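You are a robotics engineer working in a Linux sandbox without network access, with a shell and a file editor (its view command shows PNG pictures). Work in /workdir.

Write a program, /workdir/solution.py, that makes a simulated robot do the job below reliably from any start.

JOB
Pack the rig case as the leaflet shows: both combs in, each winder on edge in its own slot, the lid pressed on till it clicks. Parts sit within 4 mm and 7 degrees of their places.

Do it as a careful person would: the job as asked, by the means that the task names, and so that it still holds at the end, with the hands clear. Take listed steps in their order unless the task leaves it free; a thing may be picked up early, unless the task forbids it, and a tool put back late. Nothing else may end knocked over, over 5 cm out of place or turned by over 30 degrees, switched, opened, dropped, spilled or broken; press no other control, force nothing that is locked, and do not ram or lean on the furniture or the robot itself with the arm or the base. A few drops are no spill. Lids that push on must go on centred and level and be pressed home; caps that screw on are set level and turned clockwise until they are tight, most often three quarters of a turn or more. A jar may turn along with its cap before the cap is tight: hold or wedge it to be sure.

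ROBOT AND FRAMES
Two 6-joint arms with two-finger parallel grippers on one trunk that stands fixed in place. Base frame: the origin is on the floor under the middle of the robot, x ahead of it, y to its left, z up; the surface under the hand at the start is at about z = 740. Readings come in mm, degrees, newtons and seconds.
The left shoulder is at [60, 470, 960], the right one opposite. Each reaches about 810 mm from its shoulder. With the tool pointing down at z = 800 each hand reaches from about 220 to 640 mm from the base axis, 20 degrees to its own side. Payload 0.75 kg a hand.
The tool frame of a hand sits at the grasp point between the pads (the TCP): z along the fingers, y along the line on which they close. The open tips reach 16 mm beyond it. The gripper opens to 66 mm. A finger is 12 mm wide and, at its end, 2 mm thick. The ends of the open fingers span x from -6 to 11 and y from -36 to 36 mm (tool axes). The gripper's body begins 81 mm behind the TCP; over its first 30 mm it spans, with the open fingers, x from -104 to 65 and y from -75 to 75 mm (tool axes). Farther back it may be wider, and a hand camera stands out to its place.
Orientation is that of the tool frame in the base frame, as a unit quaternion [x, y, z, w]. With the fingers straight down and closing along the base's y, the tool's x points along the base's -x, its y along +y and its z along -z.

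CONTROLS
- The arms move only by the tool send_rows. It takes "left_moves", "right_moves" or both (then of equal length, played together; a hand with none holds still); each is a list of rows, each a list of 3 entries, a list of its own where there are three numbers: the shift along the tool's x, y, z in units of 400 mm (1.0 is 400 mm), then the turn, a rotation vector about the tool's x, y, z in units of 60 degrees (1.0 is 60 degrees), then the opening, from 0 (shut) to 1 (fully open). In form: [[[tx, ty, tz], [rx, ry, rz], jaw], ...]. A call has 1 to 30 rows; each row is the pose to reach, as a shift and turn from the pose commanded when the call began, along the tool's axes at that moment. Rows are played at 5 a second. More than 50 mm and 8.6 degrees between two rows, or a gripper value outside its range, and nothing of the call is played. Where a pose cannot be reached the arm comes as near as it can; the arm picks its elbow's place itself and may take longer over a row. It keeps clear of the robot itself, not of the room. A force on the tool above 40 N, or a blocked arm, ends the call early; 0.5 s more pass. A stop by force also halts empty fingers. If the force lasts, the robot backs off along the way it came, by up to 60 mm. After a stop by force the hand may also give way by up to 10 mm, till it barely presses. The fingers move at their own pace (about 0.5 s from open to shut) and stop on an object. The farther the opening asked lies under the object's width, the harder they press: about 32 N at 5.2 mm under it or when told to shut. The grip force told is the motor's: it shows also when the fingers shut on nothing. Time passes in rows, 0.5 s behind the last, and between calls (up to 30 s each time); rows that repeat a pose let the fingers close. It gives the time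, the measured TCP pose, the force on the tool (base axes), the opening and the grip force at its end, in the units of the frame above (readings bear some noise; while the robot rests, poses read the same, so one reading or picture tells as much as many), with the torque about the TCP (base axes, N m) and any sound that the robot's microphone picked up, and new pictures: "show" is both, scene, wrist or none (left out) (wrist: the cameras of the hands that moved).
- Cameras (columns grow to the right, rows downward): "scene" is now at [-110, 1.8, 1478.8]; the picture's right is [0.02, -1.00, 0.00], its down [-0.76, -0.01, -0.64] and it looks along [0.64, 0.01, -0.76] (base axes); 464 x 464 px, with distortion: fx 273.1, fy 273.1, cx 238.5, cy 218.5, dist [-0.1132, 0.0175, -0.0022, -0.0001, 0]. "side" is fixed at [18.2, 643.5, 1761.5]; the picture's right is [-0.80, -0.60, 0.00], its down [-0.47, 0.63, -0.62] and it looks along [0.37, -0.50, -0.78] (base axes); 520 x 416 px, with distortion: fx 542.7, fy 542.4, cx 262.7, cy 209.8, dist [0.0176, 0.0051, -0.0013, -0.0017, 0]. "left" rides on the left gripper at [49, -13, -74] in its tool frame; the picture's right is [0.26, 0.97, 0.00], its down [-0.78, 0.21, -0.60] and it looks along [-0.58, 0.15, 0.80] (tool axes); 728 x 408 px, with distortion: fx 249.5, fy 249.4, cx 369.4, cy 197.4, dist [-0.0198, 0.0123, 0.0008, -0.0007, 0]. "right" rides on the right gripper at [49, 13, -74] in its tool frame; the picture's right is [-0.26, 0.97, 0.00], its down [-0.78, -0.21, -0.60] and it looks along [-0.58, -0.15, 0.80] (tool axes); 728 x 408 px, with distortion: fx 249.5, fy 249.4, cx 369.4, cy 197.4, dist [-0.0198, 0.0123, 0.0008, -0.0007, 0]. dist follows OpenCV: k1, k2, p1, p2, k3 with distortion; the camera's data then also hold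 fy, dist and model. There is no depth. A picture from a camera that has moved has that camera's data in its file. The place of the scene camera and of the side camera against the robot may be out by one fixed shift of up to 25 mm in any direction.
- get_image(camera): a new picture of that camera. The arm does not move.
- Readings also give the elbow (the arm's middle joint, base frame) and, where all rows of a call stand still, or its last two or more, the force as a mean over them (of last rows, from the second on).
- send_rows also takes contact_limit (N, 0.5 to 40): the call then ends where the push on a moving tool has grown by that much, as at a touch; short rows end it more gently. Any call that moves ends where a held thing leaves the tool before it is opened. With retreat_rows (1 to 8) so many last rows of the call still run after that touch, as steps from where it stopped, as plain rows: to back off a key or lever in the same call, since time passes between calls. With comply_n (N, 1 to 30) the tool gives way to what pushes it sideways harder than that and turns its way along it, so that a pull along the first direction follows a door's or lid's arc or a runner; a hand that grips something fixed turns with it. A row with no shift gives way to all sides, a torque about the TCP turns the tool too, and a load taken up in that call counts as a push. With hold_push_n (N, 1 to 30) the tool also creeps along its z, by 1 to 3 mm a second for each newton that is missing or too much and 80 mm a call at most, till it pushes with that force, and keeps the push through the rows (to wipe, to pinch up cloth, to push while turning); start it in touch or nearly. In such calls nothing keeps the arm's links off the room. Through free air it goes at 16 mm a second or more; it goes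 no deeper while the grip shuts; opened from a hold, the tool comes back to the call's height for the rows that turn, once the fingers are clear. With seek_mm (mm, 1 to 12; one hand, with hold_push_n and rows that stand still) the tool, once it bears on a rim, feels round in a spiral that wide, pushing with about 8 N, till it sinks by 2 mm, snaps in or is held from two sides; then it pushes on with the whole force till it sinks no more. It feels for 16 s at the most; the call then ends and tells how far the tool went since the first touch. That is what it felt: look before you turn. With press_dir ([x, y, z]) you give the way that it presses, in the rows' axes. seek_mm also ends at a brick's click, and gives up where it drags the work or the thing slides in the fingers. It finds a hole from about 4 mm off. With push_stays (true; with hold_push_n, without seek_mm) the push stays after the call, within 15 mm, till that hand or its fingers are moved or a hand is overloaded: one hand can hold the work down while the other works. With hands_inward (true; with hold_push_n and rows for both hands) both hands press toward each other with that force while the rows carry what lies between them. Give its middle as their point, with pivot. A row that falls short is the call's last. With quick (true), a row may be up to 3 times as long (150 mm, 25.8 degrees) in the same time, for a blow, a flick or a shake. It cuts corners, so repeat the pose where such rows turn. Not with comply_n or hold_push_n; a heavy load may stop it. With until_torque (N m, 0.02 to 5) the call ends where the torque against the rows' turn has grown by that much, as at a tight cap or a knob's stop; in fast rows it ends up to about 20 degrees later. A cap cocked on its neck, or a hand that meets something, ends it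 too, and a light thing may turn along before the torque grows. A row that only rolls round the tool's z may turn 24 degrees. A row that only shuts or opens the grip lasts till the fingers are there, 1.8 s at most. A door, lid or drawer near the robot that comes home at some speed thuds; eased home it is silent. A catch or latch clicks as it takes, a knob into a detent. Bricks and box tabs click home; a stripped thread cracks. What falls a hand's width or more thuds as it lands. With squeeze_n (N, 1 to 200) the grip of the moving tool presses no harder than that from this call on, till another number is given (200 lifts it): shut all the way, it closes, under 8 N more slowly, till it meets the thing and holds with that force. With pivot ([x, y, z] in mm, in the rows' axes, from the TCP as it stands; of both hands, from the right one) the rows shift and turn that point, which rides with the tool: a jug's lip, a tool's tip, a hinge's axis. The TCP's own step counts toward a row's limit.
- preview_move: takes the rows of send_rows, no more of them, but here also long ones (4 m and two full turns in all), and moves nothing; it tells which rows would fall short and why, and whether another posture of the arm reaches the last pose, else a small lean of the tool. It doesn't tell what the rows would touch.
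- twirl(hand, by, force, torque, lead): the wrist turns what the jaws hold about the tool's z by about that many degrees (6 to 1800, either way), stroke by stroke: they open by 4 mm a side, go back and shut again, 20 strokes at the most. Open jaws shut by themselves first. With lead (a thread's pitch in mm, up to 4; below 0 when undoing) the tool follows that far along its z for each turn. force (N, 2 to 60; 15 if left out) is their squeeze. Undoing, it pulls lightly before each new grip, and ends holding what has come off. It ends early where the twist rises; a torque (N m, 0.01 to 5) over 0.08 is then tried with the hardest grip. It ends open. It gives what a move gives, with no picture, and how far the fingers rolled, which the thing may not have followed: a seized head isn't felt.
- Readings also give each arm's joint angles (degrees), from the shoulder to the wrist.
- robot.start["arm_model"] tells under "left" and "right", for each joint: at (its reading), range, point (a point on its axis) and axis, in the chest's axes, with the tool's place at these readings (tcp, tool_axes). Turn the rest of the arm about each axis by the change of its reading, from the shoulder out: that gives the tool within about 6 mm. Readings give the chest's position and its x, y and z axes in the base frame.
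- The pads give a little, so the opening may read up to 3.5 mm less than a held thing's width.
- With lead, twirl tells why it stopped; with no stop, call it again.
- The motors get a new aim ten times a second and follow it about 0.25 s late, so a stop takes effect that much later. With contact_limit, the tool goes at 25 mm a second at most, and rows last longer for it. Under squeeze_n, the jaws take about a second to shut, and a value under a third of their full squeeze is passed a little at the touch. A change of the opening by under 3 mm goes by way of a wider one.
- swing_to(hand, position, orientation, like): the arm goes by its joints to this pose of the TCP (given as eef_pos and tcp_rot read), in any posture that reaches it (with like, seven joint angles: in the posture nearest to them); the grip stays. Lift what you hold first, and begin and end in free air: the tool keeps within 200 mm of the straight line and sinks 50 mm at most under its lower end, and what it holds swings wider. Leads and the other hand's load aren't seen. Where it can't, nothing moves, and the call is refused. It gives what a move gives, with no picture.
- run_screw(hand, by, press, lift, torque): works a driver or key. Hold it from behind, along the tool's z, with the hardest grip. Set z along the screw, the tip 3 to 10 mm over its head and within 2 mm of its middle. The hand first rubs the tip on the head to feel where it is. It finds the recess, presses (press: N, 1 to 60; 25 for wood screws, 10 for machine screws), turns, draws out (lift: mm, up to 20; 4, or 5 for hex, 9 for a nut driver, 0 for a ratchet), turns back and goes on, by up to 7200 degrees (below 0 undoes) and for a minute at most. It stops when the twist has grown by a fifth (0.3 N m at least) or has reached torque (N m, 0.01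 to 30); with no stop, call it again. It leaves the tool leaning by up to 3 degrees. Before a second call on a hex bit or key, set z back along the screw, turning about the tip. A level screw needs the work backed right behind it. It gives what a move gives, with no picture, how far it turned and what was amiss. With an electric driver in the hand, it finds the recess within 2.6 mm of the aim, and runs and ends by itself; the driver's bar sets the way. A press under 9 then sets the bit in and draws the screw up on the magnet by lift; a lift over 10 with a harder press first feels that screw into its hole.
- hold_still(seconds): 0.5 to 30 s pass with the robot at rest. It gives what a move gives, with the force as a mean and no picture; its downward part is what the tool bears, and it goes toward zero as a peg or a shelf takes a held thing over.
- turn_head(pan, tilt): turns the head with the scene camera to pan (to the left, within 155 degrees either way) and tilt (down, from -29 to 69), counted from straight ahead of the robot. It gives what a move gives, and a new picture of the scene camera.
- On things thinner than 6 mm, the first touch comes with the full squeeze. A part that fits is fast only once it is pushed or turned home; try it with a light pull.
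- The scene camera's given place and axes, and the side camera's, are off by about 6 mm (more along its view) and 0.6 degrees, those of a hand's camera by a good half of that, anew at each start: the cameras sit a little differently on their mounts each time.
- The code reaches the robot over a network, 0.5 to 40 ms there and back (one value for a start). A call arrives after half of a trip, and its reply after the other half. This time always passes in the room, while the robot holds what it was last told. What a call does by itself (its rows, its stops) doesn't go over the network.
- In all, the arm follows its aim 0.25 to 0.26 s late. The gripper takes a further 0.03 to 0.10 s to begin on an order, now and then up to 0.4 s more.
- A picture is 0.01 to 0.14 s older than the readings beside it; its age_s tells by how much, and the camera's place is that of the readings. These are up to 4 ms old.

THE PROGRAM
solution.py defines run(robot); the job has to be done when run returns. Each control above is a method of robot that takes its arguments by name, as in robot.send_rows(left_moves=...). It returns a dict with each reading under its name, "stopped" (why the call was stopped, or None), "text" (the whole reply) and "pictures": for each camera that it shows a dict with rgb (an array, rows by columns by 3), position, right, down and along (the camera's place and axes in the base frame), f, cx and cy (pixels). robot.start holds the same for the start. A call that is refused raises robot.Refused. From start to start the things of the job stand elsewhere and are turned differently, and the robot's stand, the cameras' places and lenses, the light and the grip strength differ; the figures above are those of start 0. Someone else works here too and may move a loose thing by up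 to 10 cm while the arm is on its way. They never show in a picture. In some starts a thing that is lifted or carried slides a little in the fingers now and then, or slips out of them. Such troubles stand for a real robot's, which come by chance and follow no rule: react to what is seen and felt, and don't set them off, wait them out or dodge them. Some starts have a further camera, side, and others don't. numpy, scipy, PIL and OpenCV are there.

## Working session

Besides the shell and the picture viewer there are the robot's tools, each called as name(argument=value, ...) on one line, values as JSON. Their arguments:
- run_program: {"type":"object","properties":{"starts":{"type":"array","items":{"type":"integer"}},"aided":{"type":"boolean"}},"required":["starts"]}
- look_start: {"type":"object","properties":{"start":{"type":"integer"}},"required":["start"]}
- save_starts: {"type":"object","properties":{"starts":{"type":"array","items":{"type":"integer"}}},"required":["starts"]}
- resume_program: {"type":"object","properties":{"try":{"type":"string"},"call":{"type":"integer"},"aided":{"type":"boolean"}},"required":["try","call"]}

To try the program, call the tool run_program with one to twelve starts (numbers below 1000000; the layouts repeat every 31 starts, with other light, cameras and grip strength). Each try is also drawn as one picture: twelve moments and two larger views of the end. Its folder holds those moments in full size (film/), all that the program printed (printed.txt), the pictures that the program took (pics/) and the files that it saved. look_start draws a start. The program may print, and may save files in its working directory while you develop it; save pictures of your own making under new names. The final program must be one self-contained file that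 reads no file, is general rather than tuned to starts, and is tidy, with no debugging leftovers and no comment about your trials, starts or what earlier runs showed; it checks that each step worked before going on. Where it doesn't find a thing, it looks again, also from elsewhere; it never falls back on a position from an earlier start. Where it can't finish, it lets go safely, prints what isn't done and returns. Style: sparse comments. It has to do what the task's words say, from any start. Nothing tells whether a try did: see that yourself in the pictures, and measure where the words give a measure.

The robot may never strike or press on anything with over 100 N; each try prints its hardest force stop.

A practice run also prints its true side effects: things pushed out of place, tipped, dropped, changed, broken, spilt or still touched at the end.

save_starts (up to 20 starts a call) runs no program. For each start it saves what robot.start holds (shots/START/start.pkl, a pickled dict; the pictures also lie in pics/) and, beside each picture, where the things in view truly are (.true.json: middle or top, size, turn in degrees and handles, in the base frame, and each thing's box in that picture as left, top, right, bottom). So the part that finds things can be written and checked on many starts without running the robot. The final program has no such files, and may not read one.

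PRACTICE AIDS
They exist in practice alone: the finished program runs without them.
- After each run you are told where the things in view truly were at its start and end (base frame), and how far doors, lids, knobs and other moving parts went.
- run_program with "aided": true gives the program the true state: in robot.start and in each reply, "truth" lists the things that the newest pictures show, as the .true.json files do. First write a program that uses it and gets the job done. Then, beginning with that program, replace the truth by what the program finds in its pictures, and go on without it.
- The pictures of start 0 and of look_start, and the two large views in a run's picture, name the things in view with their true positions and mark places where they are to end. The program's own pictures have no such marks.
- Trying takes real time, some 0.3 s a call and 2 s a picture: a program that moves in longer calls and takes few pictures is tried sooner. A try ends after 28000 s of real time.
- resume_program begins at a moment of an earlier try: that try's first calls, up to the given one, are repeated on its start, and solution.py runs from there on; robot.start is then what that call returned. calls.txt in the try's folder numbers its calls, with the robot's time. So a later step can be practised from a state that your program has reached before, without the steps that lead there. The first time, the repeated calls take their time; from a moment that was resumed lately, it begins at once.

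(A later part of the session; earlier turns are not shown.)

```bash
cd /workdir && cp solution.py final_034.py && sed -n 1,520p solution.py
```

```text
"""Packs the rig case as its leaflet shows: the combs, the long winders, the short winders, the lid.

The arms' readings are too coarse for the slots, so each picture from a hand is fitted to a model of the board and
the case, which tells where that hand truly is. Parts are fitted in the same way, on the table and in the fingers.
Lengths are in mm. Poses are 4x4 matrices in the board's frame: the origin under the middle of the case, x away
from the robot, z up. A twist is a shift followed by a rotation vector.
"""
import collections
import contextlib
import itertools

import cv2
import numpy as np
from scipy import ndimage, optimize
from scipy.spatial.transform import Rotation

DEG = np.pi / 180
EX, EY, EZ = np.eye(3)
SIDES = (-1, 1)


# ---------------------------------------------------------------- geometry

def rot(vector):
    return cv2.Rodrigues(np.asarray(vector, float))[0]


def rotvec(R):
    return Rotation.from_matrix(R[:3, :3]).as_rotvec()


def pose(p=(0, 0, 0), R=None):
    T = np.eye(4)
    T[:3, 3] = p
    if R is not None:
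        T[:3, :3] = R
    return T


def turn(axis, degrees):
    return pose(R=rot(np.asarray(axis) * degrees * DEG))


def inv(T):
    return pose(-T[:3, :3].T @ T[:3, 3], T[:3, :3].T)


def apply(T, points):
    if T.ndim > 2:
        return points @ np.swapaxes(T[..., :3, :3], -1, -2) + T[..., None, :3, 3]
    return np.asarray(points) @ T[:3, :3].T + T[:3, 3]


def shifted(T, offset):
    return pose(offset) @ T


def about(point, T):
    return pose(point) @ T @ pose(-np.asarray(point))


def nudged(T, twist):
    """T shifted by twist[:3] and turned about its own origin by twist[3:], in outer axes."""
    return pose(T[:3, 3] + twist[:3], rot(twist[3:]) @ T[:3, :3])


def gap(A, B):
    """The twist that nudges A onto B."""
    return np.r_[B[:3, 3] - A[:3, 3], rotvec(B[:3, :3] @ A[:3, :3].T)]


def norm(v):
    return np.linalg.norm(v, axis=-1)


def unit(v):
    return v / np.maximum(norm(v), 1e-9)[..., None]


def apart(A, B):
    """The distance in mm and the angle in degrees between two poses."""
    twist = gap(A, B)
    return norm(twist[:3]), norm(twist[3:]) / DEG


def heading(direction):
    return np.arctan2(direction[1], direction[0]) / DEG


def cheapest(options):
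    return min(options, key=lambda option: option[0])


def lattice(lo, hi, step=np.inf):
    """Points that fill a box, no farther apart than `step`; by default just its corners."""
    counts = np.maximum(np.ceil((np.asarray(hi) - lo) / step), 1).astype(int) + 1
    return np.stack(np.meshgrid(*map(np.linspace, lo, hi, counts), indexing='ij'), -1).reshape(-1, len(lo))


def disc(radius):
    return cv2.getStructuringElement(cv2.MORPH_ELLIPSE, (2 * radius + 1,) * 2)


def lever(offset):
    """Maps a twist about one point to the same motion about a point `offset` away."""
    M = np.eye(6)
    M[:3, 3:] = np.cross(np.eye(3), offset).T
    return M


def twice(T):
    return np.kron(np.eye(2), T[:3, :3])


def spread(mm, degrees, T=np.eye(3)):
    """A twist covariance from deviations along and about the axes of T."""
    deviations = np.r_[np.broadcast_to(mm, 3), np.broadcast_to(degrees, 3) * DEG]
    return twice(T) @ np.diag(deviations ** 2) @ twice(T).T


class Kinematics:
    """A turret, shoulder and elbow with a spherical wrist; the turret angle counts to the left."""

    JOINTS = [0, 1, 3, 4, 5, 6]

    def __init__(self, model, chest):
        points = np.array(model['point'], float) + chest
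        self.sign = np.ones(6)
        self.sign[[0, 3, 5]] = np.sign(model['axis'][0][2])
        self.limits = np.sort(np.array(model['range'])[self.JOINTS] * self.sign[:, None]) * DEG
        self.shoulder = points[1]
        upper = points[3] - points[1]
        self.upper, self.fore = norm(upper), norm(points[5] - points[3])
        self.hand = norm(np.array(model['tcp']) + chest - points[5])
        outward = upper @ turn(EZ, model['at'][0] * self.sign[0])[:3, 0]
        self.bend = np.arctan2(outward, upper[2]) - model['at'][1] * DEG

    def angles(self, reading):
        return np.array(reading)[self.JOINTS] * self.sign * DEG

    def chain(self, q):
        """The tool's pose, with a point on each joint's axis and the axes."""
        R0 = rot(EZ * q[0])
        elbow = self.shoulder + R0 @ rot(EY * (q[1] + self.bend)) @ EZ * self.upper
        R2 = R0 @ rot(EY * (q[1] + q[2]))
        wrist = elbow + R2[:, 2] * self.fore
        R3 = R2 @ rot(EZ * q[3])
        R = R3 @ rot(EY * q[4]) @ rot(EZ * q[5])
        points = np.array([self.shoulder, self.shoulder, elbow, wrist, wrist, wrist])
        axes = np.array([EZ, R0[:, 1], R0[:, 1], R2[:, 2], R3[:, 1], R[:, 2]])
        return pose(wrist + R[:, 2] * self.hand, R), points, axes

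    def forward(self, q):
        return self.chain(q)[0]

    def jacobian(self, q):
        T, points, axes = self.chain(q)
        return np.vstack([np.cross(axes, T[:3, 3] - points).T, axes.T])

    def inverse(self, T):
        """Joint angles for a pose or a stack of poses; NaN where the arm is too short."""
        R = T[..., :3, :3]
        w = T[..., :3, 3] - R[..., 2] * self.hand - self.shoulder
        a, b, d = self.upper, self.fore, norm(w)
        with np.errstate(invalid='ignore'):
            q0 = np.arctan2(w[..., 1], w[..., 0])
            slope = np.arccos(w[..., 2] / d)
            q1 = slope - np.arccos((a * a + d * d - b * b) / (2 * a * d)) - self.bend
            q12 = slope + np.arccos((b * b + d * d - a * a) / (2 * b * d))
        c0, s0, c, s = np.cos(q0), np.sin(q0), np.cos(q12), np.sin(q12)
        rows = [[c0 * c, s0 * c, -s], [-s0, c0, 0 * c], [c0 * s, s0 * s, c]]
        W = np.moveaxis(np.array(rows), (0, 1), (-2, -1)) @ R
        q3 = np.arctan2(W[..., 1, 2], W[..., 0, 2])
        q4 = np.arccos(np.clip(W[..., 2, 2], -1, 1))
        q5 = np.arctan2(W[..., 2, 1], -W[..., 2, 0])
        return np.stack([q0, q1, q12 - q1, q3, q4, q5], -1)


# ---------------------------------------------------------------- edge fitting

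PAINTS = {
    'none': (90, 90, 90), 'table': (175, 140, 100), 'board': (118, 122, 118), 'line': (190, 192, 188),
    'block': (175, 142, 95), 'case': (48, 49, 53), 'rib': (105, 107, 112), 'comb': (205, 205, 200),
    'slot': (150, 150, 146), 'mat': (84, 85, 89), 'pane': (62, 76, 76), 'paper': (210, 210, 210),
    'red': (170, 38, 42), 'orange': (220, 112, 40), 'yellow': (205, 172, 38), 'green': (48, 128, 58),
    'blue': (34, 76, 168),
}
HUES = {'red': (8, 45, .35), 'orange': (48, 71, .52), 'yellow': (75, 108, .4),
        'green': (115, 190, .25), 'blue': (205, 260, .25)}
PAINT = {name: i for i, name in enumerate(PAINTS)}
OPPONENT = np.array([[1 / 3, 1, .5], [1 / 3, -1, .5], [1 / 3, 0, -1]], np.float32)
SIDE_SHADE = -0.45


def features(rgb):
    """Log brightness, red against green, yellow against blue."""
    return np.log(np.asarray(rgb, np.float32) + 12) @ OPPONENT


LOOKS = features(list(PAINTS.values()))


def colour_masks(looks, slack=0):
    """Which pixels show each colour, given their features relative to grey; with slack, also under glare."""
    hue, purity = np.arctan2(looks[..., 2], looks[..., 1]) / DEG % 360, norm(looks[..., 1:])
    return {colour: (hue > a - 10 * slack) & (hue < b + 10 * slack) & (purity > least * (1 - .55 * slack))
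            for colour, (a, b, least) in HUES.items()}


def box(x, y, z, paint):
    return [min(x), min(y), min(z), max(x), max(y), max(z), PAINT[paint]]


class Shape:
    """A rigid set of boxes with points strewn along their edges."""

    def __init__(self, boxes, step=1.5):
        boxes = np.array(boxes, float)
        self.lo, self.hi, self.paint = boxes[:, :3], boxes[:, 3:6], boxes[:, 6].astype(int)
        self.extent, self.panes = np.array([self.lo.min(0), self.hi.max(0)]), self.paint == PAINT['pane']
        rows = []
        for i, size in enumerate(self.hi - self.lo):
            if self.paint[i] == PAINT['table']:
                continue
            for axis, a, b in itertools.product(range(3), (0, 1), (0, 1)):
                pitch = step if size[axis] < 300 else 2 * step
                n = int(round(size[axis] / pitch))
                part = np.tile(np.r_[np.roll([0., a, b], axis), axis, i, pitch, len(rows)], (n, 1))
                part[:, axis] = (np.arange(n) + .5) / max(n, 1)
                rows.append(part)
        rows = np.vstack(rows)
        fraction, owner = rows[:, :3], rows[:, 4].astype(int)
        self.points = self.lo[owner] + fraction * (self.hi - self.lo)[owner]
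        self.along = np.eye(3)[rows[:, 3].astype(int)]
        self.faces = (2 * fraction - 1) * (1 - self.along)
        self.step, self.edge = rows[:, 5], rows[:, 6].astype(int)


def slabs(origin, rays, lo, hi):
    step = 1 / np.where(abs(rays) < 1e-7, 1e-7, rays).astype(np.float32).T[:, :, None]
    a = (lo - origin).astype(np.float32).T[:, None] * step
    b = (hi - origin).astype(np.float32).T[:, None] * step
    enter = np.minimum(a, b)
    near, far = enter.max(0), np.maximum(a, b).min(0)
    return np.where((near <= far) & (far > 0), near, np.inf), enter


def cast(origin, rays, bodies):
    """What each ray meets first among (shape, pose) pairs: distance, paint, body, how far the face looks up."""
    depth, upward = np.full(len(rays), np.inf), np.ones(len(rays))
    paint, owner = np.zeros(len(rays), int), np.full(len(rays), -1)
    for k, (shape, T) in enumerate(bodies):
        o, d = apply(inv(T), origin), rays @ T[:3, :3]
        i = np.flatnonzero(slabs(o, d, shape.extent[:1], shape.extent[1:])[0][:, 0] < depth)
        if not len(i):
            continue
        near, enter = slabs(o, d[i], shape.lo, shape.hi)
        near[:, shape.panes] = np.inf
        rows, first = np.arange(len(i)), near.argmin(1)
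        closer = near[rows, first] < depth[i]
        i, rows, first = i[closer], rows[closer], first[closer]
        depth[i], paint[i], owner[i] = near[rows, first], shape.paint[first], k
        axis = enter[:, rows, first].argmax(0)
        upward[i] = -np.sign(d[i, axis]) * T[2, axis]
    return depth, paint, owner, upward


def panes_crossed(origin, rays, depth, bodies):
    """How many see-through faces tint each ray; the walls of a shell show from its inside only."""
    count = np.zeros(len(rays))
    for shape, T in bodies:
        if shape.panes.any():
            d, lo, hi = rays @ T[:3, :3], shape.lo[shape.panes], shape.hi[shape.panes]
            outward = d[:, :2] @ (lo + hi).T[:2] >= 0
            count += (outward & (slabs(apply(inv(T), origin), d, lo, hi)[0] < depth[:, None])).sum(1)
    return count


class Edges:
    """Model points with their edge's direction and the change of colour across it; at folds it may go either way."""

    def __init__(self, points, along, change, variance=1.5, folds=False):
        self.points, self.along, self.change, self.variance, self.folds = points, along, change, variance, folds
        weight = change * [0.25, 1, 1]
        self.weight = (weight / np.maximum((weight * change).sum(1), 1e-6)[:, None]).astype(np.float32)

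    def __len__(self):
        return len(self.points)

    def moved(self, T):
        return Edges(apply(T, self.points), self.along @ T[:3, :3].T, self.change, self.variance, self.folds)


class Fit:
    """A fit's outcome: the share of all edge points that match, and the lesser of those along x and along y."""

    def __init__(self, motion, cov, matched=0, shown=0):
        self.motion, self.cov, self.matched, self.shown = motion, cov, matched, shown
        self.share = self.weakest = matched / max(shown, 1)
        self.evidence = matched * self.share ** 2
        self.info, self.pull = np.zeros((6, 6)), np.zeros(6)


class View:
    """One picture with its lens, its camera's pose and the pixels that are not hidden."""

    def __init__(self, picture, reach=480., spacing=4.):
        self.reach, self.spacing = reach, spacing
        self.rgb = np.asarray(picture['rgb'], np.float32)
        self.features = features(cv2.GaussianBlur(self.rgb, (0, 0), 0.7))
        self.focal = np.array([picture['f'], picture.get('fy', picture['f'])])
        self.centre = np.array([picture['cx'], picture['cy']])
        self.dist = np.array(picture.get('dist', np.zeros(5)), float)
        u, _, vt = np.linalg.svd(np.c_[picture['right'], picture['down'], picture['along']])
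        self.pose = pose(picture['position'], u @ vt)
        self.clear = np.zeros(self.rgb.shape[:2], np.uint8)
        self.clear[2:-2, 2:-2] = 1
        looks = self.features[::4, ::4].reshape(-1, 3)
        dull = looks[(norm(looks[:, 1:]) < .22) & (looks[:, 0] > 4.4) & (looks[:, 0] < 5.45)]
        self.features[..., 1:] -= np.median(np.vstack([dull, np.zeros((200, 3))]), 0)[1:].astype(np.float32)

    def project(self, points):
        c = apply(inv(self.pose), points)
        x, y = np.moveaxis(c[..., :2] / np.maximum(c[..., 2:], 1.), -1, 0)
        k1, k2, p1, p2, k3 = self.dist
        r = np.minimum(x * x + y * y, 4)
        gain = 1 + r * (k1 + r * (k2 + r * k3))
        a, b = np.clip(x, -2, 2), np.clip(y, -2, 2)
        bent = [x * gain + 2 * p1 * a * b + p2 * (r + 2 * a * a), y * gain + p1 * (r + 2 * b * b) + 2 * p2 * a * b]
        return np.stack(bent, -1) * self.focal + self.centre

    def rays(self, pixels):
        flat = (np.asarray(pixels, float).reshape(-1, 1, 2) - self.centre) / self.focal
        xy = cv2.undistortPoints(flat, np.eye(3), self.dist)[:, 0]
        return unit(np.c_[xy, np.ones(len(xy))]) @ self.pose[:3, :3].T

    def shows(self, pixels):
        h, w = self.clear.shape
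        return self.clear[np.clip(pixels[..., 1] + .5, 0, h - 1).astype(int),
                          np.clip(pixels[..., 0] + .5, 0, w - 1).astype(int)] > 0

    def sees(self, points):
        return self.shows(self.project(points)) & ((points - self.pose[:3, 3]) @ self.pose[:3, 2] > 10)

    def hide(self, corners, margin=2):
        """Masks the convex body with these corners."""
        depth = (corners - self.pose[:3, 3]) @ self.pose[:3, 2] - 4
        cuts = [corners[i] + (corners[j] - corners[i]) * depth[i] / (depth[i] - depth[j])
                for i in np.flatnonzero(depth > 0) for j in np.flatnonzero(depth <= 0)]
        if depth.max() > 0:
            hull = cv2.convexHull(np.round(self.project(np.vstack([corners[depth > 0]] + cuts))).astype(np.int32))
            cv2.fillConvexPoly(self.clear, hull, 0)
            cv2.polylines(self.clear, [hull], True, 0, 2 * margin + 1)

    def across(self, points, along):
        """Pixels, unit normals in the picture and pixels per mm along the edge."""
        pixels = self.project(points)
        tangent = self.project(points + along * .5) - pixels
        return pixels, unit(tangent)[:, ::-1] * [1, -1], 2 * norm(tangent)

    def edges(self, bodies, others, spacing):
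        """The edges of the (shape, pose) pairs that should show among the others."""
        eye, found = self.pose[:3, 3], []
        for shape, T in bodies:
            toward, points = apply(inv(T), eye) - shape.points, apply(T, shape.points)
            i = ((shape.faces * toward).max(1) > 0) & (norm(toward) < self.reach) & self.sees(points)
            points, along = points[i], shape.along[i] @ T[:3, :3].T
            pixels, normals, scale = self.across(points, along)
            keep = np.diff(np.cumsum(scale * shape.step[i]) // spacing, prepend=0) > 0
            edge = shape.edge[i][keep]
            found.append([a[keep] for a in (points, along, pixels, normals)] + [np.bincount(edge)[edge]])
        points, along, pixels, normals, in_line = (np.concatenate(a) for a in zip(*found))
        if not len(points):
            return Edges(points, along, points)
        rays = self.rays(np.vstack([pixels - .6 * normals, pixels + .6 * normals]))
        depth, paint, owner, upward = (a.reshape(2, -1) for a in cast(eye, rays, [*bodies, *others]))
        look = LOOKS[paint].astype(float)
        look[..., 0] += SIDE_SHADE * (1 - np.clip(upward, 0, 1)) * (paint != PAINT['case'])
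        own, other = (panes_crossed(eye, rays, depth.ravel(), group).reshape(2, -1) for group in (bodies, others))
        look += (1 - .55 ** (own + other))[..., None] * (LOOKS[PAINT['pane']] - look)
        change = look[1] - look[0]
        off = depth - norm(points - eye)
        slack = 1.5 + .015 * norm(points - eye)
        solid = ((owner < len(bodies)) & (abs(off) < slack)).any(0) & (norm(change) > .25)
        keep = (solid | (own[0] != own[1]) & (norm(change) > .09)) & (off.min(0) > -slack)
        folds = (paint[0] == paint[1]) & (paint[0] >= PAINT['red'])
        return Edges(points[keep], along[keep], change[keep], 1 + .07 * in_line[keep], folds[keep, None])

    @staticmethod
    def strip(image, pixels, normals, offsets):
        at = (pixels[:, None] + offsets[..., None] * normals[:, None]).astype(np.float32)
        return cv2.remap(image, at, None, cv2.INTER_LINEAR, borderMode=cv2.BORDER_REPLICATE), at

    def responses(self, edges, pixels, normals, reach):
        """How much each place across each edge looks like that edge, 0 to 1."""
        strip, at = self.strip(self.features, pixels, normals, np.arange(-reach - 1.5, reach + 2)[None])
        step = strip[:, 3:] - strip[:, :-3]
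        response = np.einsum('ntc,nc->nt', step, edges.weight)
        response = np.maximum(response, -.7 * response * edges.folds)
        scale = np.array([.5, 1, 1], np.float32)
        agree = response * norm(edges.change * scale)[:, None] / (norm(step * scale) + .01)
        shown = self.shows(at)
        response = np.tanh(np.maximum(response - .06, 0) * 2.2) * np.clip(agree * 2 - .5, 0, 1)
        return response, shown[:, 3:] & shown[:, :-3]

    def sharpen(self, pixels, normals, offsets):
        """The steepest place of the colour step near each offset, to a fraction of a pixel."""
        grid = np.arange(-3, 3.1, .5)
        strip = self.strip(self.rgb, pixels, normals, offsets[:, None] + grid)[0]
        slope = np.einsum('ntc,nc->nt', strip[:, 2:] - strip[:, :-2], strip[:, 9] - strip[:, 3])
        slope = np.maximum(slope - .45 * slope[:, 2:-2].max(1, keepdims=True), 1e-6)
        return offsets + slope @ grid[1:-1] / slope.sum(1)

    def linearise(self, edges, motion, pivot):
        points = apply(motion, edges.points)
        pixels, normals, _ = self.across(points, edges.along @ motion[:3, :3].T)
        shift = ((self.project(points + .1 * np.eye(3)[:, None]) - pixels) * normals).sum(-1).T * 10
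        return pixels, normals, np.c_[shift, np.cross(points - apply(motion, pivot), shift)]

    def search(self, edges, pivot, cov):
        """The twist about the pivot that lays the most edges on their like; an annealed random search."""
        pixels, normals, J = self.linearise(edges, np.eye(4), pivot)
        root = np.linalg.cholesky(cov)
        _, sizes, axes = np.linalg.svd(J @ root / np.sqrt(len(J)), full_matrices=False)
        root = root @ axes.T
        A = (J @ root).T.astype(np.float32)
        reach = int(np.clip(3 * np.percentile(norm(A.T), 90), 6, 110))
        response, shown = self.responses(edges, pixels, normals, reach)
        response = np.where(shown, response, 0).astype(np.float32)
        base = np.arange(len(J)) * (2 * reach + 1)
        random = np.random.default_rng(0)
        z = np.vstack([np.zeros(6), random.normal(size=(2000, 6)) * random.uniform(.4, 1.5, (2000, 1))])
        width = np.clip(.3 * sizes[1], 1.5, 9)
        while True:
            size = 2 * int(round(width * .75)) + 1
            soft = ndimage.uniform_filter1d(ndimage.maximum_filter1d(response, size), size)
            soft = np.where(shown, soft, np.maximum(soft, .25))
            soft[:, [0, -1]] = .1
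            at = np.clip(z.astype(np.float32) @ A + (reach + .5), 0, 2 * reach).astype(np.int32)
            score = soft.ravel()[at + base].mean(1) - (z * z).sum(1) * max(.003, .5 / len(J))
            best = z[np.argsort(-score)[:30]]
            if width <= 1.5:
                return root @ best[0]
            jitter = random.normal(size=(750, 6)) * np.minimum(.5, .45 * width / np.maximum(sizes, 1e-6))
            z = np.vstack([best, np.repeat(best, 25, 0) + jitter])
            width *= .7

    def match(self, edges, pixels, normals, width):
        reach = int(2 * width + 1)
        response, shown = self.responses(edges, pixels, normals, reach)
        grid = np.arange(-reach, reach + 1)
        peaks = response * shown * (response >= ndimage.maximum_filter1d(response, 3))
        peaks[:, [0, -1]] = 0
        k = (peaks * np.exp(-.5 * (grid / (1.3 * width)) ** 2)).argmax(1)
        strength = peaks[np.arange(len(k)), k]
        return self.sharpen(pixels, normals, grid[k]), np.where(strength > .15, strength, 0), shown[:, reach]

    def fit(self, edges_at, pivot, cov, wide=True, twist=np.zeros(6)):
        """The rigid motion of a model, with prior `cov` about `pivot`, that matches the picture.

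        edges_at(motion) gives the model's visible edges after such a motion."""
        prior = np.linalg.inv(cov)

        def motion():
            return nudged(pose(pivot), twist) @ pose(-pivot)

        if wide:
            edges = edges_at(motion())
            if len(edges) >= 8:
                twist = twist + self.search(edges, pivot + twist[:3], cov)
        for widths in ((5, 3), (2, 1.4, 1.2)) if wide else ((2.5, 1.6, 1.2),):
            edges, start = edges_at(motion()), motion()
            if len(edges) < 8:
                return Fit(np.eye(4), cov)
            for width in widths:
                pixels, normals, J = self.linearise(edges, motion() @ inv(start), apply(start, pivot))
                offset, strength, shown = self.match(edges, pixels, normals, width)
                step = np.zeros(6)
                for _ in range(4):
                    weight = strength / (1 + ((offset - J @ step) / (.7 * width)) ** 2) ** 2 / edges.variance
                    info = J.T @ (J * weight[:, None])
                    step = np.linalg.solve(info + prior, J.T @ (weight * offset) - prior @ twist)
                twist = np.r_[twist[:3] + step[:3], rotvec(rot(step[3:]) @ rot(twist[3:]))]
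        good = (strength > 0) & (abs(offset - J @ step) < 1.3)
        result = Fit(motion(), np.linalg.inv(info + prior), good.sum(), (shown | good).sum())
        result.info, result.pull = info, (info + prior) @ twist
        ways = abs(edges.along).argmax(1)
        result.weakest = ((np.bincount(ways, good) + 10) / (np.bincount(ways, shown | good) + 10))[:2].min()
        return result

    def locate(self, bodies, others, cov, wide=True):
        """Corrects the camera's pose against bodies that stand still; from several starts if it is very unsure."""
        guess = self.pose

        def edges_at(motion):
            self.pose = inv(motion) @ guess
            edges = self.edges(bodies, others, 1.75 * self.spacing)
            self.pose = guess
            return edges.moved(motion)

        starts = np.random.default_rng(0).multivariate_normal(np.zeros(6), cov, 5 * (np.trace(cov) > 100))
        result = max((self.fit(edges_at, guess[:3, 3], cov, wide, twist) for twist in (np.zeros(6), *starts, *-starts)),
                     key=lambda fit: fit.evidence)
        result.pose = inv(result.motion) @ guess
        return result

    def track(self, body, others, cov, wide=True):
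        """Corrects a body's pose."""
        shape, T = body
        result = self.fit(lambda motion: self.edges([(shape, motion @ T)], others, self.spacing), T[:3, 3], cov, wide)
        result.pose = result.motion @ T
        return result

    def slide(self, thing, T, others):
        """How far along its length a coloured bar lies from T, and the length in mm that still does not agree."""
        lo, hi, eye = thing.patch[0], thing.patch[-1], self.pose[:3, 3]
        origin, marks = apply(inv(T), eye), np.arange(-hi[0] - 30, hi[0] + 30)
        points = apply(T, np.outer(marks, EX) + np.clip(origin, lo + 3.5, hi - 3.5) * [0, 1, 1])
        rays, pixels = unit(points - eye), self.project(points)
        depth, paint, _, _ = cast(eye, rays, others)
```

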